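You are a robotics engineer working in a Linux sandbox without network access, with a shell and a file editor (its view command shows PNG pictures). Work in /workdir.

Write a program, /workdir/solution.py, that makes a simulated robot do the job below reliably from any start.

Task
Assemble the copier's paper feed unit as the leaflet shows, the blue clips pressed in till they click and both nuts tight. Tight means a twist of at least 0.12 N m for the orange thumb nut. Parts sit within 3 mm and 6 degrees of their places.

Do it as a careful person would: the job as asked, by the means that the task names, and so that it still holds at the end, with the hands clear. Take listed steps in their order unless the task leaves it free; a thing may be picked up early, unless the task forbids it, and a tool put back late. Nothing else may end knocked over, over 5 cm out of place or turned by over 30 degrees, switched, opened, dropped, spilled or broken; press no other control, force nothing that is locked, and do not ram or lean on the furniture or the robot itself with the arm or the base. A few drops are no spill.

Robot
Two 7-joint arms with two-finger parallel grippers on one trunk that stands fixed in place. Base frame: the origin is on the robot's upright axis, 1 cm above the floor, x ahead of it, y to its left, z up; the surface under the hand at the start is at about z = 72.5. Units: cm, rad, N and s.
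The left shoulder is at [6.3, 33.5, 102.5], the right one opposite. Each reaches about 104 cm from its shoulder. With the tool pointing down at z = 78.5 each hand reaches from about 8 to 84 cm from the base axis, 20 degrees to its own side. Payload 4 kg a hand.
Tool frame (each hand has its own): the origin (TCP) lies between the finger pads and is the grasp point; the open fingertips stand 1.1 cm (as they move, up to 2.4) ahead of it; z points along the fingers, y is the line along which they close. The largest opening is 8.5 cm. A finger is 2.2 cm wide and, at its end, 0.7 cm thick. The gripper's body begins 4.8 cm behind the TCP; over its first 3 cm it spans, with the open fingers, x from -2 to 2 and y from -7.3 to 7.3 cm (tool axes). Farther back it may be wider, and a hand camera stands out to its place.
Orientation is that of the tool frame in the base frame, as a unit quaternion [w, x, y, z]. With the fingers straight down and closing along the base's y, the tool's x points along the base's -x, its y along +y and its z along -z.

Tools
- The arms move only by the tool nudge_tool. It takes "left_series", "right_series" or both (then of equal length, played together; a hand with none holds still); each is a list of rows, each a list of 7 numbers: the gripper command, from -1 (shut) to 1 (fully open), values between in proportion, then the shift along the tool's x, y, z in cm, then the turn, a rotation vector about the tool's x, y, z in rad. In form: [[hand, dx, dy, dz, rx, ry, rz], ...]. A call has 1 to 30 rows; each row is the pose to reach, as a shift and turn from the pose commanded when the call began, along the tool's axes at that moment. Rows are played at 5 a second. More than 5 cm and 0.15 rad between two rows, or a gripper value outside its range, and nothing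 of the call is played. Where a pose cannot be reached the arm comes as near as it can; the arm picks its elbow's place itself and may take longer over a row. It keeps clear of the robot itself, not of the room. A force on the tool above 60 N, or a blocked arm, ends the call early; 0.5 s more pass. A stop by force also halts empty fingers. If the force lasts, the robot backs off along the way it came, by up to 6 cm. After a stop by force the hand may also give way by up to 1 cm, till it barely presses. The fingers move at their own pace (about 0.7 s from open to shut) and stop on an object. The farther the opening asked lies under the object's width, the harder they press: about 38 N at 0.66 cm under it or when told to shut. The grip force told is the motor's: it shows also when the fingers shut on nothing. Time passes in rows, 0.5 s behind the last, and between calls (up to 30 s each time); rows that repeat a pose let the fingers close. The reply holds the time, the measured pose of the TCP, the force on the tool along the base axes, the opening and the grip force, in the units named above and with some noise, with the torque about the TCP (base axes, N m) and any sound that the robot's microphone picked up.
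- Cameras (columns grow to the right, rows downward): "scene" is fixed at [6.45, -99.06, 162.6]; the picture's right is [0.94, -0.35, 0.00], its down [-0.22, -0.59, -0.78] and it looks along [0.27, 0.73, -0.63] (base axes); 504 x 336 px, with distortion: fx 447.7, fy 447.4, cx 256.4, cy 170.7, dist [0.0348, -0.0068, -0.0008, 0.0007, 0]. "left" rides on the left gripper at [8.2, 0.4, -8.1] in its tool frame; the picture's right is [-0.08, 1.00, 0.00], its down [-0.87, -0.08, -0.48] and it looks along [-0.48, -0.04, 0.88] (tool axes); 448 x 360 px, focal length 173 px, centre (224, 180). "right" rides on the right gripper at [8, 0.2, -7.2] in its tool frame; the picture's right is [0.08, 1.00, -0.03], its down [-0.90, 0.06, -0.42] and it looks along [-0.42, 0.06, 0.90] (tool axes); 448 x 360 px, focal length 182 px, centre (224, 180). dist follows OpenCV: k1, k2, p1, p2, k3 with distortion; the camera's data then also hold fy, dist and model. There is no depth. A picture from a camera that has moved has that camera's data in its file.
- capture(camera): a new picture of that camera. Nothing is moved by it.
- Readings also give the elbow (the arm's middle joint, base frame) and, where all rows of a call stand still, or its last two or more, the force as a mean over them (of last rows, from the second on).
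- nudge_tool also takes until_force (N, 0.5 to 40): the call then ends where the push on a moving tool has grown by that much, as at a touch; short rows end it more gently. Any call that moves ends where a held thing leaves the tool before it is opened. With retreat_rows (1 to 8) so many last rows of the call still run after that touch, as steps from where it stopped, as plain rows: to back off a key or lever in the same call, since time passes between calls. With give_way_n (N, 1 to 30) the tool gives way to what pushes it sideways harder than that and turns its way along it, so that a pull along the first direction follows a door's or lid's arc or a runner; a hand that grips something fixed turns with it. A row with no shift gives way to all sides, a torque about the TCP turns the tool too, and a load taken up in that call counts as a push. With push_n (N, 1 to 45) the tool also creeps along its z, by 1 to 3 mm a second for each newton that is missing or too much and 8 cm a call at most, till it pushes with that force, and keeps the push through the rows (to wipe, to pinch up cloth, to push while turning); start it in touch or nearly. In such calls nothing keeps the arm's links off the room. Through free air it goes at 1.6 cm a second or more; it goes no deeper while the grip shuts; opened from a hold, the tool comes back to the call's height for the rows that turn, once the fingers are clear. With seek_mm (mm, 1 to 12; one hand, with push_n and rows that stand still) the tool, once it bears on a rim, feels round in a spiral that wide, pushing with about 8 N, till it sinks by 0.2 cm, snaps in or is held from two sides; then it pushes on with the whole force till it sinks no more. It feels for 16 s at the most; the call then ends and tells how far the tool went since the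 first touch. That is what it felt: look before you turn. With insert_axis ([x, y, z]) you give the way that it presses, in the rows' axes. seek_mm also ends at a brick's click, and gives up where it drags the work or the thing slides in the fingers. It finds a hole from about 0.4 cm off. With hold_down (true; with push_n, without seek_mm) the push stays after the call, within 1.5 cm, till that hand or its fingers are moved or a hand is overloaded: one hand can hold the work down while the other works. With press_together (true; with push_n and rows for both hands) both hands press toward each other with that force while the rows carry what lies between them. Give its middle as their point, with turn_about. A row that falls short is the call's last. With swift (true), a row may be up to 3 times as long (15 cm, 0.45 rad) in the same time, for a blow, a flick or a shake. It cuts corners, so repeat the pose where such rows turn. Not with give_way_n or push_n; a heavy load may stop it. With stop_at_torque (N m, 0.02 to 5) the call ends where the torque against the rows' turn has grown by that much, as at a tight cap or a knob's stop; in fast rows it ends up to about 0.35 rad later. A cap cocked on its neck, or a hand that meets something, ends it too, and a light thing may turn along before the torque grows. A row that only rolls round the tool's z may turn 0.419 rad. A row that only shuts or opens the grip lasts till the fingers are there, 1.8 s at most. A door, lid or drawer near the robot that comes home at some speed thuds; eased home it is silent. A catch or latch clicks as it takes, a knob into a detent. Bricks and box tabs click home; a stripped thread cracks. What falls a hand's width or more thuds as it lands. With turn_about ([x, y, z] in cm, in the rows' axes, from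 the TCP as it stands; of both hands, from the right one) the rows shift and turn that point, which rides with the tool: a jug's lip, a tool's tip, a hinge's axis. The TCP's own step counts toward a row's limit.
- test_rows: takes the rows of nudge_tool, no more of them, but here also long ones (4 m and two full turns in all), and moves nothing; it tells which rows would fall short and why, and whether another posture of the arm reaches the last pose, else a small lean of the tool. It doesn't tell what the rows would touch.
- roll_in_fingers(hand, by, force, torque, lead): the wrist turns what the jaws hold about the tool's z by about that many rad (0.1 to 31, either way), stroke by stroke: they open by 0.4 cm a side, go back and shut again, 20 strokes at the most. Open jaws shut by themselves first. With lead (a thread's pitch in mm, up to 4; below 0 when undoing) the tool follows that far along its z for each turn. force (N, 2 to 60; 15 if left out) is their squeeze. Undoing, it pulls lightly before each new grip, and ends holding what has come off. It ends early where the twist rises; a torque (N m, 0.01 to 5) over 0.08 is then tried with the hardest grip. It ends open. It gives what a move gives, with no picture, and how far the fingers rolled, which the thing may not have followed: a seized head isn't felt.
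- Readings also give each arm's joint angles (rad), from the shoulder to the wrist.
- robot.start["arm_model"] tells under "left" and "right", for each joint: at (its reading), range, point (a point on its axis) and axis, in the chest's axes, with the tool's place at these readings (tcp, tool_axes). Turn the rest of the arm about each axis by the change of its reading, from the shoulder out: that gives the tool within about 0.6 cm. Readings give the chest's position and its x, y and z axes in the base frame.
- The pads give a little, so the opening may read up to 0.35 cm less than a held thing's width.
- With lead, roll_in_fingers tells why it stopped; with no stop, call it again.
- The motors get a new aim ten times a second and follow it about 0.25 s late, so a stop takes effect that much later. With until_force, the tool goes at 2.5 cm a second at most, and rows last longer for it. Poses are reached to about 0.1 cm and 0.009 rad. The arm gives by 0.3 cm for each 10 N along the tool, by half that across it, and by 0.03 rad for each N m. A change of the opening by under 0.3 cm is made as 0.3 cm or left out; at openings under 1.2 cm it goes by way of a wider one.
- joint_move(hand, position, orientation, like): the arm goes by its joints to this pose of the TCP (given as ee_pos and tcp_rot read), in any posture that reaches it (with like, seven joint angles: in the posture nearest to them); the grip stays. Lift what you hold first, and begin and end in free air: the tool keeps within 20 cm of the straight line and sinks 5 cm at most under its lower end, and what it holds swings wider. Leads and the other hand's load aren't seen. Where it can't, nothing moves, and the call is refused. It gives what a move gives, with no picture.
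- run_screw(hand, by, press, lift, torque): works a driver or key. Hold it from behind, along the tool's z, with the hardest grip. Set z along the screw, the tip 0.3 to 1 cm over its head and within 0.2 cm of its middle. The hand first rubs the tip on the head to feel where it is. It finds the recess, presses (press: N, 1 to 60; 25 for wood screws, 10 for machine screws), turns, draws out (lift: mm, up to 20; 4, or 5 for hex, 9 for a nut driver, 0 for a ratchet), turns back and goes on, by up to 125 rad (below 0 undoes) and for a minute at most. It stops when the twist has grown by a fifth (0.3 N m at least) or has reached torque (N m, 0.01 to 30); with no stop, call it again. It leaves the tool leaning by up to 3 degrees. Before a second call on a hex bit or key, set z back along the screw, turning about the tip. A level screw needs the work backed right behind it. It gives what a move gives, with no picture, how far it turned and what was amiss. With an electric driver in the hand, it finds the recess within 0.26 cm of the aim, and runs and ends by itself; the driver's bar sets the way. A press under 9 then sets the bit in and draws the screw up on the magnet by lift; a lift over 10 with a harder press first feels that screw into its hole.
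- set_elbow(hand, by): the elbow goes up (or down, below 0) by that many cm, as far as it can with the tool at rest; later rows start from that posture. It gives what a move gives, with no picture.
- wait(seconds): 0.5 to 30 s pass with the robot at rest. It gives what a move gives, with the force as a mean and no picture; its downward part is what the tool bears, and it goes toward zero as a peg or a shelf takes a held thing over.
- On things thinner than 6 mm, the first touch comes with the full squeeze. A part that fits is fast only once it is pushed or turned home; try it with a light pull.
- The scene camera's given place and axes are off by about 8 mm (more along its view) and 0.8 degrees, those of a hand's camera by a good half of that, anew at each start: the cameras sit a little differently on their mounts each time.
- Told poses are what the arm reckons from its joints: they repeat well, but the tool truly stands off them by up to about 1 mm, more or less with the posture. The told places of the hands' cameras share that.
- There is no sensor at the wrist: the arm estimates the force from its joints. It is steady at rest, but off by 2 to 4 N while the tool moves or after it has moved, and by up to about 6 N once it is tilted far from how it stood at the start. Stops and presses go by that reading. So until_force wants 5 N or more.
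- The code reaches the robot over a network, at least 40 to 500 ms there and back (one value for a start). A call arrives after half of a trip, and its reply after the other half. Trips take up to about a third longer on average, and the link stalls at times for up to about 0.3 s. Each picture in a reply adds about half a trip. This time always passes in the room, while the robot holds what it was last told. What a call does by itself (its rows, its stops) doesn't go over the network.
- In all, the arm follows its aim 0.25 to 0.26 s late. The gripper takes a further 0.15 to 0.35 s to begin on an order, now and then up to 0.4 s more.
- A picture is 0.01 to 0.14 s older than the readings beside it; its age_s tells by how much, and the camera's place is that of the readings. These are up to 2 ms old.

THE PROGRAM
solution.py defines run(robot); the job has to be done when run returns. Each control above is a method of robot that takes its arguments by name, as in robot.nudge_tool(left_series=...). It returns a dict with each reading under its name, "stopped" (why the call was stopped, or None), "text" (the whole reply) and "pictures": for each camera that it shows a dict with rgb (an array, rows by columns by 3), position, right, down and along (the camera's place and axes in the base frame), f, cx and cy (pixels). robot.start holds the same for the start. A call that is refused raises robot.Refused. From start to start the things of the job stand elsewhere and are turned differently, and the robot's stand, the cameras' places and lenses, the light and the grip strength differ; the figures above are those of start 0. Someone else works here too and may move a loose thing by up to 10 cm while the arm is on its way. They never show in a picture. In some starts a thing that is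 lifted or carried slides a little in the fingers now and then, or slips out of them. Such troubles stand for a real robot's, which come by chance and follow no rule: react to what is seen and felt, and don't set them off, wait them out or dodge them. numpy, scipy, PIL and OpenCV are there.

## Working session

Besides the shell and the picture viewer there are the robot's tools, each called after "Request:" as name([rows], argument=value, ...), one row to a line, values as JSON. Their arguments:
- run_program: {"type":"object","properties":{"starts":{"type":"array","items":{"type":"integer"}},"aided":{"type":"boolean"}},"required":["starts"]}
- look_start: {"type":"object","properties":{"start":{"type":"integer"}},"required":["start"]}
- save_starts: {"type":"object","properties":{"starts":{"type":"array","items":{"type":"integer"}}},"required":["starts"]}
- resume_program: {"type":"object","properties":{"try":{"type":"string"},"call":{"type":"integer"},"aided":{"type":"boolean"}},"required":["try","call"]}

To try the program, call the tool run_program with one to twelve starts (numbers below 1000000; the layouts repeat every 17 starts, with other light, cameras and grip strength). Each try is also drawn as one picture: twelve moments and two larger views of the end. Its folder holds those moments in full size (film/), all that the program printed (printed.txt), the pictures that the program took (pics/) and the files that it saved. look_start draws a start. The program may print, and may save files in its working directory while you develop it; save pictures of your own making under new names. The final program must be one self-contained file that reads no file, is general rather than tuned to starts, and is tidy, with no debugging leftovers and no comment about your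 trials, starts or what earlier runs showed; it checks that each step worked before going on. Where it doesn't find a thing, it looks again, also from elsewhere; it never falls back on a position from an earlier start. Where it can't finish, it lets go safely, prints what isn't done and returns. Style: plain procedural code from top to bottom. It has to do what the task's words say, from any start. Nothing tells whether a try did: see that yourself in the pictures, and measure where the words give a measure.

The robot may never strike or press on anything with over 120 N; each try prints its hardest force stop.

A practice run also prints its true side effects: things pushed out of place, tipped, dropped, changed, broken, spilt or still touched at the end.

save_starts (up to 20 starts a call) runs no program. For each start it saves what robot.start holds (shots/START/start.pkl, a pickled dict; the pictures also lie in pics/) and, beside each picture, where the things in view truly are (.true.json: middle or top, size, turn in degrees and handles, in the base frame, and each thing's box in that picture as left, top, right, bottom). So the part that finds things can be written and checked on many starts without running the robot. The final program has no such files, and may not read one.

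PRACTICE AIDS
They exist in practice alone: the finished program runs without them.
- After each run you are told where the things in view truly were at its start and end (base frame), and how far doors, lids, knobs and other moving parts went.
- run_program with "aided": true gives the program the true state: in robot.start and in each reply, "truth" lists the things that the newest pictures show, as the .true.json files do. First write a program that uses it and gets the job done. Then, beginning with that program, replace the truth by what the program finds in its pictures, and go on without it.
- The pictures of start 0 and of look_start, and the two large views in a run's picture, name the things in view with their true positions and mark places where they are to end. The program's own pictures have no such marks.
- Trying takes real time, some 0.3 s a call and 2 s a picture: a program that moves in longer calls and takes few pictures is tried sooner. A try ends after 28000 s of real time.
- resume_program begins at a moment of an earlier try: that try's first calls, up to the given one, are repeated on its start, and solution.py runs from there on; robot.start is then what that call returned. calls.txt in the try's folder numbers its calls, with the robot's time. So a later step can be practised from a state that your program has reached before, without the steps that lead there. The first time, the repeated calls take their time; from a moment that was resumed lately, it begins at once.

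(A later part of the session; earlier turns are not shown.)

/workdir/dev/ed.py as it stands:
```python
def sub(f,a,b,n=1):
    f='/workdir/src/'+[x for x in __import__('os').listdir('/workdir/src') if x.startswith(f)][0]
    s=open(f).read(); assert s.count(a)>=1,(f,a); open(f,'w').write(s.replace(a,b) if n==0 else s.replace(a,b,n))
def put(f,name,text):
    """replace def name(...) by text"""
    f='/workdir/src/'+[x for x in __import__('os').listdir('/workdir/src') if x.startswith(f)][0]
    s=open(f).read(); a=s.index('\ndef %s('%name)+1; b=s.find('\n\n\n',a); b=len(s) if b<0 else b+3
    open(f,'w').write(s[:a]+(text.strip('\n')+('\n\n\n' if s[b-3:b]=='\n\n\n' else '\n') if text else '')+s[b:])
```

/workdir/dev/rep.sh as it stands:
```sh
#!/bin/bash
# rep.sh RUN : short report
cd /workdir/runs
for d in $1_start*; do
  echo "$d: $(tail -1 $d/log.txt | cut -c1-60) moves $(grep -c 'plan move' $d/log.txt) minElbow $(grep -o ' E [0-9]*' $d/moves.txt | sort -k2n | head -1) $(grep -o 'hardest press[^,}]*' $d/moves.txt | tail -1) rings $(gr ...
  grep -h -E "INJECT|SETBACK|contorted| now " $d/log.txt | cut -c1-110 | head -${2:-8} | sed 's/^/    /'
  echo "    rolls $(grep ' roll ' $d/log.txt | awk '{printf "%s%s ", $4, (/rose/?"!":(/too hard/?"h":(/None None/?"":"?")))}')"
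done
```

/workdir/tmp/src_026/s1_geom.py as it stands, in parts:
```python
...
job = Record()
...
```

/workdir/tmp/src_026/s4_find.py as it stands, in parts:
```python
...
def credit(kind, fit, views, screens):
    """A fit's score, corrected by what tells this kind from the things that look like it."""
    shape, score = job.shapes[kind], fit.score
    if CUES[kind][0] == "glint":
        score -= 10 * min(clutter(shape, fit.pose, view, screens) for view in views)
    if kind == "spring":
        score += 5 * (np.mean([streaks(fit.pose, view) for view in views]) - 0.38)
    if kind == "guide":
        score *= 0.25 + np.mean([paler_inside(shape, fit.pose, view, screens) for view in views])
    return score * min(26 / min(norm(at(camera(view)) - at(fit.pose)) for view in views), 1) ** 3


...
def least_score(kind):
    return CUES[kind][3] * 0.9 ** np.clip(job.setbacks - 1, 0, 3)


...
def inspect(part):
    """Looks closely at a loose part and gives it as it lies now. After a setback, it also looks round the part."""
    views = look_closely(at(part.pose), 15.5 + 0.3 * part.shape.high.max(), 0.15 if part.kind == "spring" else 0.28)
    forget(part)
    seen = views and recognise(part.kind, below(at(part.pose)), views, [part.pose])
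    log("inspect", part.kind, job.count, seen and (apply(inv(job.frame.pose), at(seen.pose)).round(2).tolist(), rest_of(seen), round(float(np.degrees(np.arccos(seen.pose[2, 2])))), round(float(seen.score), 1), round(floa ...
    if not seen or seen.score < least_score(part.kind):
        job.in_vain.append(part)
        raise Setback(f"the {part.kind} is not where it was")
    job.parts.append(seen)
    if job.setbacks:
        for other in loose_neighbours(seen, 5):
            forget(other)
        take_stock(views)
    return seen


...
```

Request:
run_program(starts=[103,106,118,114,109,117], aided=true)

```text
start 103: the program ran to its end; ended at 2319 s after 1279 calls; force stops 0; side effects: none; picture: runs/026_start103/film.png
truly, at the start (base frame, cm): pad spring middle [36.5, -17.2, 74.8], turned 130.0 degrees; cork separation pad middle [35.3, -12.2, 75.2], turned -88.0 degrees; white bearing middle [32.6, -19.0, 75.1], turned -55.0 degrees; white bearing middle [56.7, 1.0, 75.1], turned -129.0 degrees; white bearing middle [28.9, -4.4, 75.1], turned 69.0 degrees; white bearing middle [57.2, -13.5, 75.1], turned -85.0 degrees; green pick roller shaft middle [53.8, 17.4, 76.9], turned 92.0 degrees; black transport roller shaft middle [55.6, -33.8, 76.9], turned -88.0 degrees; paper guide middle [47.9, 14.2, 75.6], turned 83.0 degrees; blue bearing clip middle [26.6, -17.5, 74.3], turned -9.0 degrees; blue bearing clip middle [33.5, -38.7, 74.9], turned -52.0 degrees; blue bearing clip middle [30.7, -28.9, 74.9], turned 19.0 degrees; orange thumb nut middle [27.1, -11.9, 74.3], turned -64.0 degrees; orange thumb nut middle [50.7, -36.7, 74.9], turned -13.0 degrees; feed unit leaflet middle [73.3, -5.3, 86.9], turned -89.0 degrees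; feed unit frame middle [45.6, -8.1, 77.4], turned -88.0 degrees
truly, at the end (base frame, cm): cork separation pad middle [43.3, -8.1, 76.2], turned -88.0 degrees; white bearing middle [43.6, -17.2, 77.3], turned -88.0 degrees; white bearing middle [47.7, 1.0, 77.3], turned -88.0 degrees; white bearing middle [43.1, 1.0, 77.3], turned 92.0 degrees; white bearing middle [48.2, -17.1, 77.3], turned -88.0 degrees; green pick roller shaft middle [43.3, -8.6, 77.8], turned -88.0 degrees; black transport roller shaft middle [47.9, -8.5, 77.8], turned -88.0 degrees; paper guide middle [45.7, -8.1, 79.9], turned 92.0 degrees; blue bearing clip middle [47.7, 1.1, 79.2], turned -89.0 degrees; blue bearing clip middle [48.2, -17.1, 79.2], turned 92.0 degrees; blue bearing clip middle [43.6, -17.2, 79.2], turned 92.0 degrees; blue bearing clip middle [43.1, 0.9, 79.2], turned -88.0 degrees; orange thumb nut middle [45.9, -14.6, 80.4], turned -78.0 degrees; orange thumb nut middle [45.5, -1.6, 80.4], turned -103.0 degrees
The feed unit is assembled.

start 106: the program ran to its end; ended at 1770 s after 1093 calls; force stops 0; side effects: none; picture: runs/026_start106/film.png
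truly, at the start (base frame, cm): pad spring middle [43.9, -1.6, 75.2], turned 122.0 degrees; cork separation pad middle [40.9, -7.2, 75.7], turned -85.0 degrees; white bearing middle [34.5, 0.1, 75.5], turned 95.0 degrees; white bearing middle [32.8, 26.7, 75.5], turned 139.0 degrees; white bearing middle [35.4, -3.9, 75.5], turned 146.0 degrees; white bearing middle [35.3, -10.4, 75.5], turned -15.0 degrees; green pick roller shaft middle [57.8, 22.8, 77.3], turned 95.0 degrees; black transport roller shaft middle [61.9, -27.5, 77.3], turned -85.0 degrees; paper guide middle [50.9, 20.5, 76.0], turned -85.0 degrees; blue bearing clip middle [64.8, -10.8, 75.3], turned 121.0 degrees; blue bearing clip middle [41.8, 10.9, 75.3], turned 12.0 degrees; blue bearing clip middle [57.8, 3.1, 75.3], turned 159.0 degrees; blue bearing clip middle [62.3, 2.6, 75.3], turned -157.0 degrees; orange thumb nut middle [49.5, -22.9, 75.3], turned -50.0 degrees; orange thumb nut middle [59.6, -14.8, 75.3], turned 81.0 degrees; feed unit frame middle [50.9, -2.6, 77.8], turned -85.0 degrees
truly, at the end (base frame, cm): cork separation pad middle [48.7, -2.8, 76.6], turned -85.0 degrees; white bearing middle [49.5, -11.7, 77.7], turned 95.0 degrees; white bearing middle [54.0, -11.3, 77.7], turned -85.0 degrees; green pick roller shaft middle [48.8, -3.3, 78.2], turned -85.0 degrees; black transport roller shaft middle [53.3, -2.9, 78.2], turned -85.0 degrees; paper guide middle [51.0, -2.7, 80.3], turned -85.0 degrees; blue bearing clip middle [54.0, -11.4, 79.6], turned -85.0 degrees; blue bearing clip middle [49.5, -11.8, 79.6], turned -85.0 degrees; blue bearing clip middle [52.5, 6.4, 79.6], turned 95.0 degrees; orange thumb nut middle [50.4, 3.7, 80.8], turned 68.0 degrees
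The feed unit is assembled.

start 118: the program ran to its end; ended at 998 s after 703 calls; force stops 0; side effects: none; picture: runs/026_start118/film.png
truly, at the start (base frame, cm): pad spring middle [32.8, 5.9, 73.8], turned -116.0 degrees; cork separation pad middle [33.2, -4.9, 74.3], turned -94.0 degrees; white bearing middle [33.4, 27.1, 74.1], turned 71.0 degrees; white bearing middle [37.0, 15.8, 74.1], turned -125.0 degrees; white bearing middle [26.9, -0.6, 74.1], turned 58.0 degrees; white bearing middle [34.6, -14.3, 74.1], turned -164.0 degrees; green pick roller shaft middle [55.2, 23.3, 75.9], turned -94.0 degrees; black transport roller shaft middle [51.5, -29.0, 75.9], turned -94.0 degrees; paper guide middle [48.8, 21.6, 74.7], turned -103.0 degrees; blue bearing clip middle [59.4, 21.1, 73.9], turned -152.0 degrees; blue bearing clip middle [27.8, 6.7, 73.9], turned -108.0 degrees; blue bearing clip middle [55.0, 2.8, 73.9], turned -107.0 degrees; blue bearing clip middle [27.1, -22.0, 73.9], turned 152.0 degrees; orange thumb nut middle [40.4, -21.0, 73.9], turned -140.0 degrees; orange thumb nut middle [25.5, -29.3, 73.9], turned 90.0 degrees; feed unit leaflet middle [71.1, -3.7, 85.9], turned -94.0 degrees
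truly, at the end (base frame, cm): pad spring middle [41.8, -1.6, 74.4], turned -86.0 degrees; cork separation pad middle [35.5, -4.8, 73.5], turned -94.0 degrees; white bearing middle [33.4, 27.1, 74.1], turned 71.0 degrees; white bearing middle [37.0, 15.8, 74.1], turned -125.0 degrees; white bearing middle [26.9, -0.6, 74.1], turned 58.0 degrees; white bearing middle [34.6, -14.3, 74.1], turned -164.0 degrees; green pick roller shaft middle [55.2, 23.3, 75.9], turned -94.0 degrees; black transport roller shaft middle [51.5, -29.0, 75.9], turned -94.0 degrees; paper guide middle [48.8, 21.6, 74.7], turned -103.0 degrees; blue bearing clip middle [59.4, 21.1, 73.9], turned -152.0 degrees; blue bearing clip middle [27.8, 6.7, 73.9], turned -108.0 degrees; blue bearing clip middle [55.0, 2.8, 73.9], turned -107.0 degrees; blue bearing clip middle [27.1, -22.0, 73.9], turned 152.0 degrees; orange thumb nut middle [40.4, -21.0, 73.9], turned -140.0 degrees; orange thumb nut middle [25.5, -29.3, 73.9], turned 90.0 degrees
Not fitted: 1 x pad, 4 x bearing, 1 x green shaft, 1 x black shaft, 4 x clip, 1 x guide, 2 x nut (the fingers missed the pad).

start 114: the program ran to its end; ended at 1833 s after 911 calls; force stops 0; side effects: none; picture: runs/026_start114/film.png
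truly, at the start (base frame, cm): pad spring middle [42.0, -0.9, 74.8], turned 180.0 degrees; cork separation pad middle [43.2, -4.9, 75.2], turned -93.0 degrees; white bearing middle [38.0, 12.8, 75.1], turned 171.0 degrees; white bearing middle [44.0, 12.2, 75.1], turned 172.0 degrees; white bearing middle [35.7, -31.1, 75.1], turned -15.0 degrees; white bearing middle [63.9, -4.1, 75.1], turned 105.0 degrees; green pick roller shaft middle [64.1, 23.4, 76.9], turned -93.0 degrees; black transport roller shaft middle [61.8, -28.2, 76.9], turned -93.0 degrees; paper guide middle [56.9, 21.9, 75.6], turned -93.0 degrees; blue bearing clip middle [40.0, 16.7, 74.9], turned -7.0 degrees; blue bearing clip middle [42.0, 26.4, 74.9], turned -172.0 degrees; blue bearing clip middle [34.3, -14.7, 74.3], turned -2.0 degrees; blue bearing clip middle [38.2, -20.8, 74.9], turned 127.0 degrees; orange thumb nut middle [39.7, -12.4, 74.9], turned -141.0 degrees; orange thumb nut middle [66.3, -9.1, 74.9], turned 155.0 degrees; feed unit frame middle [53.9, -1.6, 77.4], turned -93.0 degrees
truly, at the end (base frame, cm): green pick roller shaft middle [51.7, -2.0, 77.8], turned -93.0 degrees; black transport roller shaft middle [56.3, -2.1, 77.8], turned -93.0 degrees; paper guide middle [54.0, -1.7, 80.0], turned -93.0 degrees; blue bearing clip middle [51.2, -10.7, 79.2], turned 87.0 degrees; blue bearing clip middle [55.8, -10.9, 79.2], turned 87.0 degrees; orange thumb nut middle [53.6, -8.2, 80.5], turned 75.0 degrees; orange thumb nut middle [54.3, 4.9, 80.5], turned -1.0 degrees
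The feed unit is assembled.

start 109: the program ran to its end; ended at 1647 s after 898 calls; force stops 0; side effects: none; picture: runs/026_start109/film.png
truly, at the start (base frame, cm): pad spring middle [37.2, -6.5, 75.1], turned 131.0 degrees; cork separation pad middle [38.1, -0.7, 75.6], turned -95.0 degrees; white bearing middle [31.8, 27.2, 74.9], turned -149.0 degrees; white bearing middle [30.4, 16.8, 74.9], turned 6.0 degrees; white bearing middle [33.0, -16.8, 75.4], turned -120.0 degrees; white bearing middle [47.0, -31.8, 75.4], turned -43.0 degrees; green pick roller shaft middle [59.4, 25.8, 77.2], turned -95.0 degrees; black transport roller shaft middle [55.2, -23.8, 77.2], turned -95.0 degrees; paper guide middle [52.4, 24.7, 76.0], turned -95.0 degrees; blue bearing clip middle [67.3, 29.2, 74.7], turned -6.0 degrees; blue bearing clip middle [56.7, 3.7, 75.2], turned -35.0 degrees; blue bearing clip middle [47.7, 17.9, 75.2], turned -57.0 degrees; blue bearing clip middle [33.0, 12.7, 75.2], turned -170.0 degrees; orange thumb nut middle [55.6, -0.1, 75.3], turned 37.0 degrees; orange thumb nut middle [58.0, -12.0, 75.3], turned 112.0 degrees; feed unit frame middle [48.6, 2.2, 77.7], turned -95.0 degrees
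truly, at the end (base frame, cm): cork separation pad middle [46.5, 2.3, 76.5], turned -94.0 degrees; white bearing middle [51.6, 10.8, 77.6], turned -95.0 degrees; white bearing middle [47.2, 11.1, 77.6], turned 85.0 degrees; white bearing middle [45.8, -6.5, 77.6], turned -95.0 degrees; white bearing middle [50.2, -6.8, 77.6], turned -95.0 degrees; green pick roller shaft middle [46.5, 1.9, 78.1], turned -95.0 degrees; black transport roller shaft middle [50.9, 1.5, 78.1], turned -95.0 degrees; paper guide middle [48.7, 2.1, 80.2], turned -95.0 degrees; blue bearing clip middle [51.6, 10.7, 79.5], turned 85.0 degrees; blue bearing clip middle [47.2, 11.1, 79.5], turned -94.0 degrees; blue bearing clip middle [50.2, -6.8, 79.5], turned -94.0 degrees; blue bearing clip middle [45.8, -6.5, 79.5], turned 86.0 degrees; orange thumb nut middle [49.2, 8.4, 80.7], turned 4.0 degrees; orange thumb nut middle [48.2, -4.2, 80.7], turned 18.0 degrees
The feed unit is assembled.

start 117: the program ran to its end; ended at 2646 s after 1288 calls; force stops 0; side effects: none; picture: runs/026_start117/film.png
truly, at the start (base frame, cm): pad spring middle [38.9, -5.7, 75.1], turned -167.0 degrees; cork separation pad middle [34.5, 1.4, 75.6], turned -83.0 degrees; white bearing middle [28.0, 26.9, 75.4], turned 116.0 degrees; white bearing middle [28.6, 21.1, 75.4], turned -66.0 degrees; white bearing middle [60.2, -9.9, 75.4], turned -89.0 degrees; white bearing middle [27.4, 11.0, 75.4], turned 106.0 degrees; green pick roller shaft middle [50.9, 33.1, 77.2], turned 97.0 degrees; black transport roller shaft middle [56.9, -18.8, 77.2], turned -83.0 degrees; paper guide middle [45.2, 29.8, 76.0], turned -91.0 degrees; blue bearing clip middle [23.0, 17.2, 74.6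], turned 168.0 degrees; blue bearing clip middle [52.7, 18.7, 75.2], turned -178.0 degrees; blue bearing clip middle [55.1, 3.0, 75.2], turned -37.0 degrees; blue bearing clip middle [31.0, -24.5, 75.2], turned 72.0 degrees; orange thumb nut middle [30.6, -3.9, 75.2], turned -168.0 degrees; orange thumb nut middle [46.1, -10.9, 75.2], turned 38.0 degrees; feed unit frame middle [44.7, 6.6, 77.8], turned -83.0 degrees
truly, at the end (base frame, cm): cork separation pad middle [42.5, 6.2, 76.5], turned -83.0 degrees; white bearing middle [43.5, -2.9, 77.7], turned 97.0 degrees; white bearing middle [41.4, 15.4, 77.7], turned -83.0 degrees; white bearing middle [46.0, 16.0, 77.7], turned 97.0 degrees; green pick roller shaft middle [42.5, 5.8, 78.2], turned -83.0 degrees; black transport roller shaft middle [47.2, 6.3, 78.2], turned -83.0 degrees; paper guide middle [44.8, 6.5, 80.3], turned -84.0 degrees; blue bearing clip middle [46.0, 16.0, 79.6], turned -84.0 degrees; blue bearing clip middle [48.2, -2.4, 79.6], turned 97.0 degrees; blue bearing clip middle [41.4, 15.4, 79.6], turned 97.0 degrees; blue bearing clip middle [43.5, -3.0, 79.6], turned 97.0 degrees; orange thumb nut middle [44.0, 13.1, 80.9], turned -163.0 degrees; orange thumb nut middle [45.6, -0.1, 80.9], turned -45.0 degrees
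The feed unit is assembled.
```

```bash
cd /workdir; dev/rep.sh 026 40 | cut -c1-150; grep -n -E "plan|SETBACK|grip|INJECT|inspect" runs/026_start118/log.txt | cut -c1-170 | sed -n 8,45p
```

```text
026_start103: 2319 c1279 END [] moves 10 minElbow  E 94  rings 0 slid 0
    205 c139 INJECT pad 0 5
    209 c140 SETBACK the pad slipped
    255 c169 SETBACK the pad slipped
    284 c189 SETBACK the pad is not where it was
    384 c253 SETBACK the pad is not where it was
    478 c316 SETBACK the pad is not where it was
    574 c379 SETBACK the pad is not where it was
    736 c486 SETBACK the bearing is not where it was
    789 c522 INJECT bearing 2 8
    792 c523 SETBACK the bearing slipped
    1007 c673 INJECT green shaft 0 21
    1014 c674 SETBACK the green shaft slipped
    1090 c725 INJECT black shaft 3 10
    1094 c726 SETBACK the black shaft slipped
    1272 c851 INJECT clip 5 9
    1278 c852 SETBACK the clip slipped
    1663 c1093 INJECT guide 3 10
    1667 c1094 SETBACK the guide slipped
    1988 c1184 INJECT nut 7 12
    1992 c1185 SETBACK the nut slipped
    rolls 14.84 30.54 37.16! 37.18! 14.49 27.05 37.16! 37.17! 
026_start106: 1770 c1093 END [] moves 13 minElbow  E 104  rings 8 slid 2
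    131 c116 INJECT spring 0 21
    137 c117 SETBACK the spring slipped
    206 c166 INJECT pad 0 4
    210 c167 SETBACK the pad slipped
    321 c249 INJECT bearing 1 10
    325 c250 SETBACK the bearing slipped
    378 c289 INJECT bearing 0 10
    382 c290 SETBACK the bearing slipped
    473 c358 INJECT green shaft 9 21
    479 c359 SETBACK the green shaft slipped
    518 c396 INJECT refind
    714 c556 INJECT clip 0 6
    718 c557 SETBACK the clip slipped
    798 c609 SETBACK the clip has moved
    1000 c756 INJECT clip 1 21
    1006 c757 SETBACK the clip slipped
    1102 c836 SETBACK the clip is not where it was
    1117 c855 SETBACK no hand can take the clip
    1138 c870 SETBACK the fingers missed the clip
    rolls 14.66 30.37 37.79! 37.82! 14.14 29.84 37.7! 37.96! 
026_start109: 1647 c898 END [] moves 10 minElbow  E 105  rings 13 slid 3
    242 c186 INJECT bearing 2 9
    246 c187 SETBACK the bearing slipped
    270 c203 INJECT bearing 4 9
    273 c204 SETBACK the bearing slipped
    372 c284 SETBACK the bearing is not where it was
    399 c310 SETBACK the fingers missed the bearing
    469 c363 INJECT green shaft 4 14
    474 c364 SETBACK the green shaft slipped
    637 c476 INJECT clip 3 7
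    641 c477 SETBACK the clip slipped
    667 c493 INJECT clip 3 13
    671 c494 SETBACK the clip slipped
    878 c626 SETBACK no hand can take the clip
    885 c633 SETBACK the clip is not where it was
    rolls 14.49 30.19 38.94! 38.97! 14.31 30.02 38.96! 38.97! 
026_start114: 1833 c911 END [] moves 14 minElbow  E 105  rings 16 slid 1
    233 c166 INJECT bearing 0 6
    236 c167 SETBACK the bearing slipped
    265 c183 INJECT bearing 11 16
    270 c184 SETBACK the bearing slipped
    338 c227 SETBACK the fingers missed the bearing
    350 c235 SETBACK the bearing is not where it was
    542 c364 SETBACK the bearing has moved
    561 c376 SETBACK the fingers met something beside the bearing
    875 c583 INJECT clip 2 16
    880 c584 SETBACK the clip slipped
    991 c656 SETBACK the clip is not where it was
    1013 c670 INJECT clip 0 4
    1016 c671 SETBACK the clip slipped
    rolls 14.49 30.19 45.9 46.27! 46.3! 17.1 32.81 46.41! 46.43! 
026_start117: 2646 c1288 END [] moves 18 minElbow  E 107  rings 12 slid 2
    372 c220 INJECT bearing 1 12
    377 c221 SETBACK the bearing slipped
    613 c355 INJECT green shaft 13 21
    620 c356 SETBACK the green shaft slipped
    706 c407 INJECT black shaft 5 11
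    710 c408 SETBACK the black shaft slipped
    881 c499 INJECT clip 1 7
    885 c500 SETBACK the clip slipped
    1121 c627 SETBACK the clip slipped
    1165 c647 SETBACK the clip slipped
    1283 c714 INJECT clip 5 9
    1288 c715 SETBACK the clip slipped
    1349 c748 SETBACK the fingers met something beside the clip
    1385 c764 SETBACK the fingers missed the clip
    1664 c931 INJECT refind
    1815 c1027 SETBACK the fingers missed the guide
    1855 c1053 INJECT guide 5 10
    1860 c1054 SETBACK the guide slipped
    1939 c1104 INJECT nut 1 5
    1943 c1105 SETBACK the nut slipped
    2275 c1189 SETBACK the fingers missed the nut
    rolls 14.49 30.19 39.18! 39.22! 14.84 30.54 39.55! 39.58! 
026_start118: 998 c703 END ['pad', 'bearing', 'green shaft', 'black shaft' moves 1 minElbow  E 116  rings 0 slid 0
    175 c140 INJECT pad 0 4
    178 c141 SETBACK the pad slipped
    200 c161 SETBACK the pad is not where it was
    302 c236 SETBACK the pad is not where it was
    440 c325 SETBACK the pad is not where it was
    525 c388 SETBACK the pad is not where it was
    613 c452 SETBACK the pad is not where it was
    700 c515 SETBACK the pad is not where it was
    836 c604 SETBACK the pad is not where it was
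    993 c701 SETBACK the fingers missed the pad
    rolls 
25:178 c141 SETBACK the pad slipped
28:200 c161 inspect pad 49 ([3.53, -8.39, 0.29], 4, 180, 6.1, 0.84, 'T[0.1, -0.1, 0.1] t180')
29:200 c161 SETBACK the pad is not where it was
39:302 c236 inspect pad 73 ([22.96, -21.53, 0.94], 4, 136, 2.4, 0.42, 'T[14.7, 18.3, -0.6] t180')
40:302 c236 SETBACK the pad is not where it was
50:440 c325 inspect pad 101 ([-0.19, -4.67, 1.47], 3, 90, 3.9, 0.47, 'T[-3.9, -3.5, -1.1] t180')
51:440 c325 SETBACK the pad is not where it was
60:525 c388 inspect pad 121 ([24.8, -22.29, 0.17], 4, 139, 3.5, 0.41, 'T[15.6, 20.1, 0.2] t180')
61:525 c388 SETBACK the pad is not where it was
70:613 c452 inspect pad 141 ([24.29, -22.71, 1.71], 3, 106, 4.3, 0.29, 'T[15.9, 19.5, -1.3] t180')
71:613 c452 SETBACK the pad is not where it was
80:700 c515 inspect pad 161 ([24.89, -21.73, 0.69], 4, 136, 2.2, 0.48, 'T[15.0, 20.2, -0.3] t180')
81:700 c515 SETBACK the pad is not where it was
91:836 c604 inspect pad 189 ([-0.91, -4.22, 1.08], 3, 90, 3.9, 0.32, 'T[-4.4, -4.2, -0.7] t180')
92:836 c604 SETBACK the pad is not where it was
102:974 c693 inspect pad 217 ([0.72, -4.72, 1.95], 3, 105, 6.2, 0.55, 'T[-3.8, -2.6, -1.6] t180')
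103:981 c695 plan move pad left 0.59 [-0.    -0.     2.671] [-0.536  0.273  0.     1.146] [36.248 11.26  76.982 -0.566  0.549  0.    -1.385]
105:991 c700 grip 0.0 0.59 44.0
106:993 c701 SETBACK the fingers missed the pad
```

```bash
cd /workdir && cat dev/t_all.py; grep -h -E "stock pad|inspect pad" runs/026_start118/log.txt runs/026_start103/log.txt | cut -c1-140; grep -n -E "plan|SETBACK|grip|INJECT|hold" runs/026_start103/log.txt | cut -c1-190 | sed -n 6,28p
```

```text
from lib import *
import re
kind=sys.argv[1]; out=[]
for f in sorted(glob.glob('../runs/0[12]*/log.txt')):
    if f<'../runs/'+(sys.argv[2] if len(sys.argv)>2 else '014'): continue
    for l in open(f):
        m=re.search(r' inspect %s (\d+) \((\[.*?\]), .*T(\[.*\]) t(\d+)'%kind,l)
        if m:
            V=[loadv(f[:-7]+'v%03d.pkl'%(int(m[1])-k)) for k in (1,0)]
            p=min(loose(kind),key=lambda p:norm(apply(inv(job.frame.pose),at(p.pose))-eval(m[2]))); forget(p)
            r=recognise(kind,below(at(p.pose)),V,[p.pose]); mid=apply(r.pose,(r.shape.low+r.shape.high)/2)
            t=min([t for k,t in truths(V).items() if k[0]==kind],key=lambda t:norm(t['centre']-mid)); e=norm(t['centre']-mid); tilt=np.degrees(np.arccos(r.pose[2,2]))
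            out.append((e>1.5,float(r.score),f[9:-8].replace('start','')+':'+m[1],e,tilt,t['tilt'],rest_of(r)))
out.sort()
print(kind,'true',' '.join('%.1f/%d'%(o[1],o[-1]) for o in out if not o[0])[:260],'mean err %.3f'%np.mean([o[3] for o in out if not o[0]]))
print('  false',' '.join('%.1f'%o[1] for o in out if o[0]))
print('  off',' '.join('%s e%.1f %d/%d'%o[2:6] for o in out if not o[0] and (o[3]>.25 or abs(o[4]-o[5])>12)))
95 c104 stock pad [12.0, 7.6, 6.8, 6.6, 4.7, 4.3] 0
163 c133 inspect pad 42 ([3.87, -10.66, 1.08], 0, 0, 13.9, 0.61, 'T[0.1, -0.0, 0.1] t0')
190 c155 stock pad [7.1, 7.0, 4.6, 2.9, 2.6, -2.0] 0
200 c161 inspect pad 49 ([3.53, -8.39, 0.29], 4, 180, 6.1, 0.84, 'T[0.1, -0.1, 0.1] t180')
210 c174 stock pad [10.4, 7.3, 6.3, 3.9, 1.4, 1.2] 1
268 c230 stock pad [7.0, 6.3, 4.1, 3.7, 3.6, 3.3] 0
302 c236 inspect pad 73 ([22.96, -21.53, 0.94], 4, 136, 2.4, 0.42, 'T[14.7, 18.3, -0.6] t180')
353 c293 stock pad [4.6, 4.2, 4.1, 4.1, 3.6, 3.6] 1
407 c319 stock pad [7.0, 6.6, 6.2, 6.0, 5.9, 5.4] 0
440 c325 inspect pad 101 ([-0.19, -4.67, 1.47], 3, 90, 3.9, 0.47, 'T[-3.9, -3.5, -1.1] t180')
491 c382 stock pad [5.7, 5.5, 4.2, 4.1, 4.0, 3.7] 0
525 c388 inspect pad 121 ([24.8, -22.29, 0.17], 4, 139, 3.5, 0.41, 'T[15.6, 20.1, 0.2] t180')
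577 c446 stock pad [4.9, 4.6, 4.2, 4.1, 3.7, 3.1] 0
613 c452 inspect pad 141 ([24.29, -22.71, 1.71], 3, 106, 4.3, 0.29, 'T[15.9, 19.5, -1.3] t180')
666 c509 stock pad [9.8, 6.1, 4.6, 4.4, 4.3, 3.8] 0
700 c515 inspect pad 161 ([24.89, -21.73, 0.69], 4, 136, 2.2, 0.48, 'T[15.0, 20.2, -0.3] t180')
748 c572 stock pad [7.0, 4.2, 4.1, 3.3, 3.3, 3.0] 1
802 c598 stock pad [6.1, 5.5, 5.2, 5.2, 4.6, 4.5] 0
836 c604 inspect pad 189 ([-0.91, -4.22, 1.08], 3, 90, 3.9, 0.32, 'T[-4.4, -4.2, -0.7] t180')
887 c661 stock pad [7.3, 4.2, 3.5, 3.0, 2.9, 2.5] 1
940 c687 stock pad [6.8, 6.4, 6.3, 6.2, 6.1, 6.0] 0
974 c693 inspect pad 217 ([0.72, -4.72, 1.95], 3, 105, 6.2, 0.55, 'T[-3.8, -2.6, -1.6] t180')
120 c104 stock pad [15.3, 14.5, 14.4, 6.0, 5.6, 4.5] 0
191 c132 inspect pad 42 ([3.78, -10.48, 1.02], 0, 0, 12.8, 0.61, 'T[0.0, 0.1, 0.0] t0')
223 c154 stock pad [6.8, 3.8, 2.1, 2.0, 1.8, 0.5] 0
239 c160 inspect pad 49 ([3.42, -7.56, 0.29], 4, 180, 6.9, 0.88, 'T[0.0, -0.0, 0.0] t180')
270 c183 stock pad [6.4, 3.4, 2.5, 1.4, 1.3, 0.5] 0
284 c189 inspect pad 56 ([4.46, -9.08, 1.19], 3, 101, -0.8, 0.36, 'T[0.3, -8.6, -0.9] t180')
344 c246 stock pad [8.9, 5.6, 4.0, 3.6, 2.7, 1.2] 0
384 c253 inspect pad 76 ([-22.73, -22.13, 0.29], 3, 90, 0.6, 0.29, 'T[14.3, -35.3, 0.0] t180')
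439 c309 stock pad [5.6, 3.5, 2.7, 2.6, 2.3, 2.1] 0
478 c316 inspect pad 96 ([-26.87, -22.15, 0.31], 3, 95, 1.0, 0.4, 'T[14.5, -39.5, 0.0] t180')
534 c372 stock pad [8.7, 5.7, 4.0, 3.1, 2.6, 2.3] 0
574 c379 inspect pad 116 ([-22.93, -22.06, 1.25], 3, 101, 2.2, 0.26, 'T[14.2, -35.5, -0.9] t180')
628 c435 stock pad [8.0, 7.2, 5.2, 4.3, 3.5, 2.6] 0
665 c441 inspect pad 136 ([13.09, -9.13, 0.29], 4, 180, 7.0, 0.86, 'T[0.1, 0.0, 0.0] t180')
700 c461 inspect pad 140 ([12.61, -9.14, 0.32], 0, 2, 15.1, 0.7, 'T[-0.0, 0.0, 0.0] t0')
23:203 c138 grip 1.73 1.72 74.2
24:205 c139 INJECT pad 0 5
25:209 c140 SETBACK the pad slipped
29:239 c161 plan move pad right 3.83 [ 0.   -0.    2.07] [-0.    -0.     0.    -0.557] [34.305  0.499 76.52   0.     0.    -0.    -1.392]
31:254 c168 grip 3.28 3.83 32.2
32:255 c169 SETBACK the pad slipped
36:284 c189 SETBACK the pad is not where it was
46:384 c253 SETBACK the pad is not where it was
56:478 c316 SETBACK the pad is not where it was
66:574 c379 SETBACK the pad is not where it was
77:665 c442 plan move pad right 1.72 [-0.801  0.     2.53 ] [ 1.     0.022 -0.     2.058] [ 37.189 -21.521  77.249   0.703   0.406  -0.     -0.985]
79:679 c447 grip 1.73 1.72 67.0
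80:687 c451 hold 138 ([-0.01, -0.0, 0.0], -0.0, 5.1, 0.7) ([0.07, -0.0, -0.09], -0.03, 4.9, 0.73)  T[0.1, -0.1, 0.0] t76
84:700 c462 plan fit right [-0.    -0.     2.292] [ 0.005 -0.026  0.     1.708] [-0.    -0.     0.     1.016]
86:712 c467 grip 1.55 1.72 65.9
87:716 c470 hold 142 ([-0.01, -0.0, -0.01], -0.0, 6.9, 0.76) ([-0.0, -0.0, -0.03], -0.01, 6.8, 0.67)  T[0.0, -0.1, 0.0] t0
89:718 c472 hold 143 ([-0.01, 0.0, -0.0], -0.0, 6.8, 0.68) ([-0.0, 0.0, -0.02], -0.01, 6.6, 0.67)  T[0.0, -0.0, -0.0] t0
97:736 c486 SETBACK the bearing is not where it was
101:744 c494 plan fit right [-0.     0.     2.065] [-0.    -0.     0.    -1.264] [ 0.    -0.     0.    -0.708]
103:755 c499 grip 1.44 1.44 72.6
104:759 c502 hold 150 ([0.0, 0.02, 0.0], 0.0, 3.7, 0.87) ([-0.0, 0.02, 0.01], 0.01, 3.7, 0.87)  T[0.0, 0.1, 0.0] t1
106:761 c504 hold 151 ([0.0, 0.01, 0.0], 0.0, 4.1, 0.87) ([-0.0, 0.01, 0.01], 0.01, 4.2, 0.87)  T[0.1, 0.1, 0.0] t0
112:777 c516 plan fit right [-0.     0.     2.065] [-0.     0.     0.     0.113] [ 0.    -0.     0.    -0.367]
```

```bash
cd /workdir/dev && cat > e_.py <<'E'
from ed import *
sub('s4','''    if kind == "guide":
        score *= 0.25''','''    if kind == "pad":
        score += 8 * (fit.agree - 0.6)
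    if kind == "guide":
        score *= 0.25''')
sub('s4','''    if not seen or seen.score < least_score(part.kind):
        job.in_vain.append(part)
        raise''','''    if not seen or seen.score < 0.8 * least_score(part.kind):
        job.in_vain.append(part)
    if not seen or seen.score < least_score(part.kind):
        raise''')
E
python e_.py; (python t_all.py bearing 023 > /tmp/p1.txt 2>&1 &); python t_all.py pad 018; cat /tmp/p1.txt; cd ..; grep -h -B1 "SETBACK the .* is not where" runs/026*/log.txt | grep inspect | grep -v pad | cut -c1-150
```

```text
pad true 6.1/4 6.2/4 7.3/4 7.6/4 8.1/4 8.2/4 8.3/0 8.3/4 8.3/4 8.5/4 8.5/4 8.5/4 8.6/4 8.7/4 8.7/4 8.7/4 8.9/4 9.0/4 9.0/4 9.1/4 9.1/4 9.2/4 9.2/4 9.2/4 9.3/4 9.4/4 9.5/4 9.6/4 9.6/4 9.6/4 9.6/4 9.7/4 9.7/4 9.8/4 10.1/0 10.1/4 10.3/4 10.6/4 10.7/0 10.8/4 10.8/0 10.9/4  mean err 0.109
  false -6.8 -6.0 -5.9 -5.7 -5.4 -5.1 -2.7 -1.9 -1.8 -1.4 -0.6 -0.5 1.0 1.3 1.6 1.8 1.8 1.9 1.9 2.0 2.5 2.6 2.9 3.1 3.4 3.8 3.9 4.0 4.2 5.1 5.2 5.8
  off 21_7:117 e0.2 24/39 23_13:102 e0.3 167/180 25_106:124 e0.1 166/180 23_13:109 e0.3 157/142 24_102:66 e0.3 0/0 25_116:42 e0.3 0/0 26_106:48 e0.3 0/0 25_106:42 e0.3 0/0
bearing true 3.5/0 3.8/0 4.0/1 4.5/0 4.6/0 4.6/0 5.0/0 5.0/0 5.1/0 5.1/0 5.3/0 5.4/0 5.5/0 5.7/0 5.7/0 5.8/0 5.8/0 6.0/0 6.0/0 6.1/0 6.1/3 6.1/1 6.1/0 6.2/0 6.2/0 6.2/0 6.2/0 6.2/0 6.2/0 6.2/0 6.3/0 6.3/0 6.3/0 6.3/0 6.3/0 6.4/0 6.4/0 6.5/0 6.5/0 6.6/0 6.6/0 6.6/0 6.6/0 6. mean err 0.105
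  false 0.9 1.2 1.6 1.6 2.1 2.1 2.5 2.5 3.1 4.6 5.3 5.6 5.7 6.0
  off 
736 c486 inspect bearing 146 ([30.03, -12.85, 0.72], 2, 90, 1.2, 0.41, 'T[-1.2, 19.6, 0.2] t0')
1102 c836 inspect clip 205 ([24.27, 21.41, 0.69], 2, 159, -1.4, 0.33, 'T[-20.3, 13.7, 4.4] t0')
372 c284 inspect bearing 80 ([-8.65, -16.5, 1.3], 1, 98, 2.5, 0.42, 'T[3.3, 11.8, -0.5] t0')
885 c633 inspect clip 159 ([2.34, 4.7, -0.4], 1, 107, 0.3, 0.04, 'T[-5.9, 11.8, 5.3] t0')
350 c235 inspect bearing 63 ([-33.48, -16.74, 1.38], 1, 102, 2.1, 0.51, 'T[5.2, -20.4, -0.4] t0')
991 c656 inspect clip 165 ([-15.25, -13.03, 1.93], 0, 18, -4.0, 0.21, 'T[5.1, -3.9, -1.0] t0')
```

```bash
cd /workdir/runs; grep -h -B6 -E "SETBACK the fingers|has moved|no hand" 026_start1{09,14,17,06}/log.txt | grep -v -E "stock|==|sits|lowered|frame \[|hold|rim|push" | cut -c1-175; echo; grep -n -E "plan|SETBACK|grip|hold|inspect" 026_start117/log.txt | awk -F'[: ]' '$2>1090 && $2<1215' | cut -c1-190
```

```text
388 c303 inspect bearing 86 ([-20.64, -14.12, 0.84], 0, 0, 6.7, 0.9, 'T[-0.1, 0.0, -0.0] t0')
388 c304 plan fit left [ 0.    -0.     2.077] [-0.     0.     0.     0.546] [ 0.     0.    -0.    -0.382]
392 c306 hover 87 [-0.019 -0.008  0.   ] 0.88 0.76
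398 c309 grip 0.51 1.4 0.1
399 c310 SETBACK the fingers missed the bearing
--
878 c626 inspect clip 157 ([2.3, 5.18, 0.17], 2, 164, 1.2, 0.43, 'T[-6.4, 11.8, 4.8] t0')
878 c626 SETBACK no hand can take the clip
--
325 c220 inspect bearing 60 ([14.76, -18.11, 1.36], 1, 101, 5.3, 0.64, 'T[16.1, 4.9, 1.9] t0')
325 c221 plan move bearing right 1.46 [-0.17  -0.     2.585] [-0.7    0.228  0.     0.908] [ 44.491 -13.359  76.38    1.076  -0.      0.      1.906]
330 c223 hover 61 [-0.19  -0.249  0.001] 0.49 -0.18
337 c226 grip 0.53 1.46 0.0
338 c227 SETBACK the fingers missed the bearing
--
536 c361 inspect bearing 93 ([13.68, -18.33, 0.8], 1, 77, 5.7, 0.61, 'T[16.3, 3.8, 2.5] t0')
536 c362 plan move bearing right 1.46 [0.485 0.    2.718] [-0.671  0.313  0.     0.83 ] [44.402  6.166 76.894  0.554  0.32  -0.     1.63 ]
542 c364 hover 94 [-0.134  0.005  0.   ] 0.23 -0.02
542 c364 SETBACK the bearing has moved
549 c371 inspect bearing 96 ([13.94, -18.49, -0.03], 1, 82, 5.6, 0.61, 'T[16.5, 4.0, 3.3] t0')
549 c372 plan move bearing right 1.74 [ 0.6   -0.     2.364] [ 0.16   0.235 -0.    -0.491] [42.784  7.909 77.557  0.    -0.005  0.    -0.846]
556 c374 hover 97 [ 0.111 -0.035 -0.   ] 0.51 0.61
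561 c376 SETBACK the fingers met something beside the bearing
--
1340 c743 inspect clip 180 ([7.85, 17.88, 0.36], 1, 110, 2.5, 0.36, 'T[-7.3, 3.1, 0.4] t96')
1340 c744 plan move clip left 2.92 [0.493 0.    2.571] [-0.08  -0.267  0.    -0.735] [56.866 -0.554 77.163 -0.491  0.     0.     1.233]
1344 c746 hover 181 [-0.015 -0.273  0.   ] 0.25 -0.1
1349 c748 SETBACK the fingers met something beside the clip
1364 c756 inspect clip 183 ([7.65, 17.93, 0.6], 1, 77, 1.4, 0.29, 'T[-7.4, 2.9, 0.1] t96')
1370 c758 plan move clip left 1.71 [0.748 0.    2.569] [ 0.132 -0.54   0.    -0.881] [ 51.075 -14.926  77.755  -0.68    0.393   0.     -1.508]
1375 c760 hover 184 [-0.03  -0.002 -0.   ] 0.3 -1.39
1383 c763 grip 0.85 1.71 0.1
1385 c764 SETBACK the fingers missed the clip
--
1798 c1020 inspect guide 254 ([-23.08, 4.62, 1.18], 0, 0, 28.7, 0.64, 'T[-0.0, 0.0, -0.2] t18')
1798 c1021 plan fit left [-0.     0.     2.369] [-0.    0.    0.    1.37] [-0.    -0.     0.     0.854]
1804 c1023 hover 255 [ 0.01  -0.01  -0.001] 0.67 0.49
1813 c1026 grip 0.0 0.37 27.9
1815 c1027 SETBACK the fingers missed the guide
--
2259 c1182 inspect nut 294 ([11.02, -9.97, 0.74], 2, 180, 7.0, 0.78, 'T[-0.0, 0.1, -0.0] t180')
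2259 c1183 plan move nut right 1.93 [-0.153  0.     2.432] [ 0.484  0.261 -0.    -1.428] [37.206 -7.374 76.876  0.884  0.51  -0.     1.999]
2265 c1185 hover 295 [ 0.001 -0.056 -0.   ] 0.94 1.18
2274 c1188 grip 1.36 1.93 1.1
2275 c1189 SETBACK the fingers missed the nut
--
794 c606 inspect clip 156 ([-11.99, 9.99, 0.63], 1, 96, 8.0, 0.74, 'T[0.0, -0.0, 0.2] t96')
794 c607 plan move clip left 1.66 [-0.51   0.     3.077] [-0.7   -0.001  0.    -1.566] [61.704  4.514 77.518 -0.98   0.     0.     1.653]
798 c609 hover 157 [ 0.004 -0.433  0.001] 0.81 1.21
798 c609 SETBACK the clip has moved
--
1102 c836 inspect clip 205 ([24.27, 21.41, 0.69], 2, 159, -1.4, 0.33, 'T[-20.3, 13.7, 4.4] t0')
1102 c836 SETBACK the clip is not where it was
1117 c855 inspect clip 211 ([9.26, 18.65, 0.8], 1, 102, 1.1, 0.31, 'T[-16.4, -1.0, 4.3] t0')
1117 c855 SETBACK no hand can take the clip
1123 c862 inspect clip 213 ([10.31, 18.03, 1.17], 2, 162, 1.1, 0.4, 'T[-15.8, 0.1, 4.0] t0')
1127 c864 plan move clip left 2.84 [-0.167  0.     2.684] [-0.045 -0.563  0.    -1.004] [61.704  3.967 77.172 -0.633  0.     0.    -1.729]
1131 c866 hover 214 [ 0.161  0.026 -0.   ] 0.23 -0.15
1137 c869 grip 1.92 2.84 0.1
1138 c870 SETBACK the fingers missed the clip

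208:1104 c619 inspect clip 155 ([-8.92, 11.02, 0.65], 1, 96, 8.1, 0.68, 'T[-0.1, 0.1, 0.1] t96')
209:1104 c620 plan move clip left 1.71 [-0.526 -0.     3.067] [-0.7   -0.011  0.    -1.474] [55.355 12.966 77.555 -0.98   0.     0.     1.757]
211:1117 c625 grip 1.77 1.71 32.0
212:1121 c627 SETBACK the clip slipped
214:1137 c636 inspect clip 158 ([29.21, -17.19, 0.65], 1, 96, 9.5, 0.76, 'T[0.0, 0.1, 0.1] t96')
216:1144 c640 plan move clip left 1.71 [-0.526 -0.     3.067] [-0.666  0.216  0.    -1.976] [ 50.565 -14.206  77.555  -0.849   0.49    0.      1.733]
218:1158 c645 grip 1.77 1.71 26.7
219:1165 c647 SETBACK the clip slipped
222:1197 c668 inspect clip 165 ([21.02, -0.8, 0.66], 1, 96, 9.3, 0.79, 'T[-0.0, 0.1, 0.1] t96')
225:1197 c669 plan move clip right 1.87 [-0.     0.     2.119] [-0.035  0.103  0.     1.462] [36.356 -6.827 77.234  0.095  0.055 -0.    -0.132]
227:1210 c674 grip 1.89 1.87 30.7
```

```bash
cd /workdir/dev; cat pics.py | head -20; python pics.py 26_114:60,93 26_117:180,255 26_106:211 26_109:87; grep -h -E "stock (clip|bearing)|INJECT" ../runs/026_start114/log.txt | head -12; grep -A8 "missed the guide" ../runs/026_start117/log.txt | cut -c1-150;  grep -A8 "missed the bearing" ../runs/026_start109/log.txt | cut -c1-150
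```

```text
from lib import *
ims=[]
for a in sys.argv[1:]:
    d,ns=a.split(':'); R,s=d.split('_')
    for n in ns.split(','):
        im=np.asarray(pickle.load(open('/workdir/runs/%03d_start%s/v%03d.pkl'%(int(R),s,int(n)),'rb'))['pic']['rgb'])[::-1,::-1].copy()[90:]
        cv2.putText(im,d+':'+n,(3,14),0,.5,(255,0,255),1); ims.append(im)
sheet(ims,min(len(ims),3),'/workdir/tmp/a.png')
112 c104 stock clip [9.0, 8.7, 8.5, 8.5, 8.1, 7.8] 0
112 c104 stock bearing [6.1, 5.8, 5.7, 5.4, 0.8, -0.7] 0
233 c166 INJECT bearing 0 6
249 c176 stock clip [8.9, 8.2, 6.1, 4.9] 0
249 c176 stock bearing [3.5, 3.4] 0
265 c183 INJECT bearing 11 16
282 c193 stock bearing [7.9, 3.9] 0
357 c242 stock clip [9.3, 9.2, 4.3] 0
357 c242 stock bearing [9.7, 9.7, 9.5, 3.2, 2.6] 1
526 c354 stock bearing [7.9, 5.8, 4.1, 0.9] 0
549 c371 stock clip [4.9, 4.9, 4.6, 3.3] 1
567 c383 stock clip [6.2, 3.3, 2.8, 2.7] 0
1815 c1027 SETBACK the fingers missed the guide
1817 c1028 == guide cpu 170
1829 c1040 stock guide [30.2, 7.4, 5.6] 0
1840 c1046 inspect guide 261 ([-22.99, 4.73, 0.57], 0, 0, 35.9, 0.76, 'T[-0.0, -0.0, 0.0] t0')
1840 c1047 plan fit left [0.    0.    2.369] [ 0.    -0.     0.     1.366] [ 0.     0.    -0.     0.854]
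1846 c1049 hover 262 [0.024 0.001 0.001] 0.92 0.7
1854 c1052 grip 0.39 0.37 30.7
1855 c1053 INJECT guide 5 10
1860 c1054 SETBACK the guide slipped
399 c310 SETBACK the fingers missed the bearing
400 c311 == bearing cpu 76
409 c323 stock bearing [7.0, 6.7, 6.4, -0.9] 0
416 c329 inspect bearing 93 ([-12.0, -12.91, 0.84], 0, 0, 6.3, 0.77, 'T[-0.1, 0.0, -0.0] t0')
416 c329 stock clip [9.8, 8.5, 8.5, 5.2] 0
416 c330 plan fit left [ 0.    -0.     2.077] [-0.     0.     0.     0.475] [ 0.     0.    -0.    -0.382]
422 c332 hover 94 [0.002 0.02  0.   ] 0.93 0.9
427 c335 grip 1.41 1.4 64.1
432 c338 hold 95 ([-0.03, -0.01, -0.03], 0.0, 4.3, 0.72) ([-0.0, -0.01, -0.07], 0.01, 4.3, 0.77)  T[-0.0, -0.0, 0.0] t0
```

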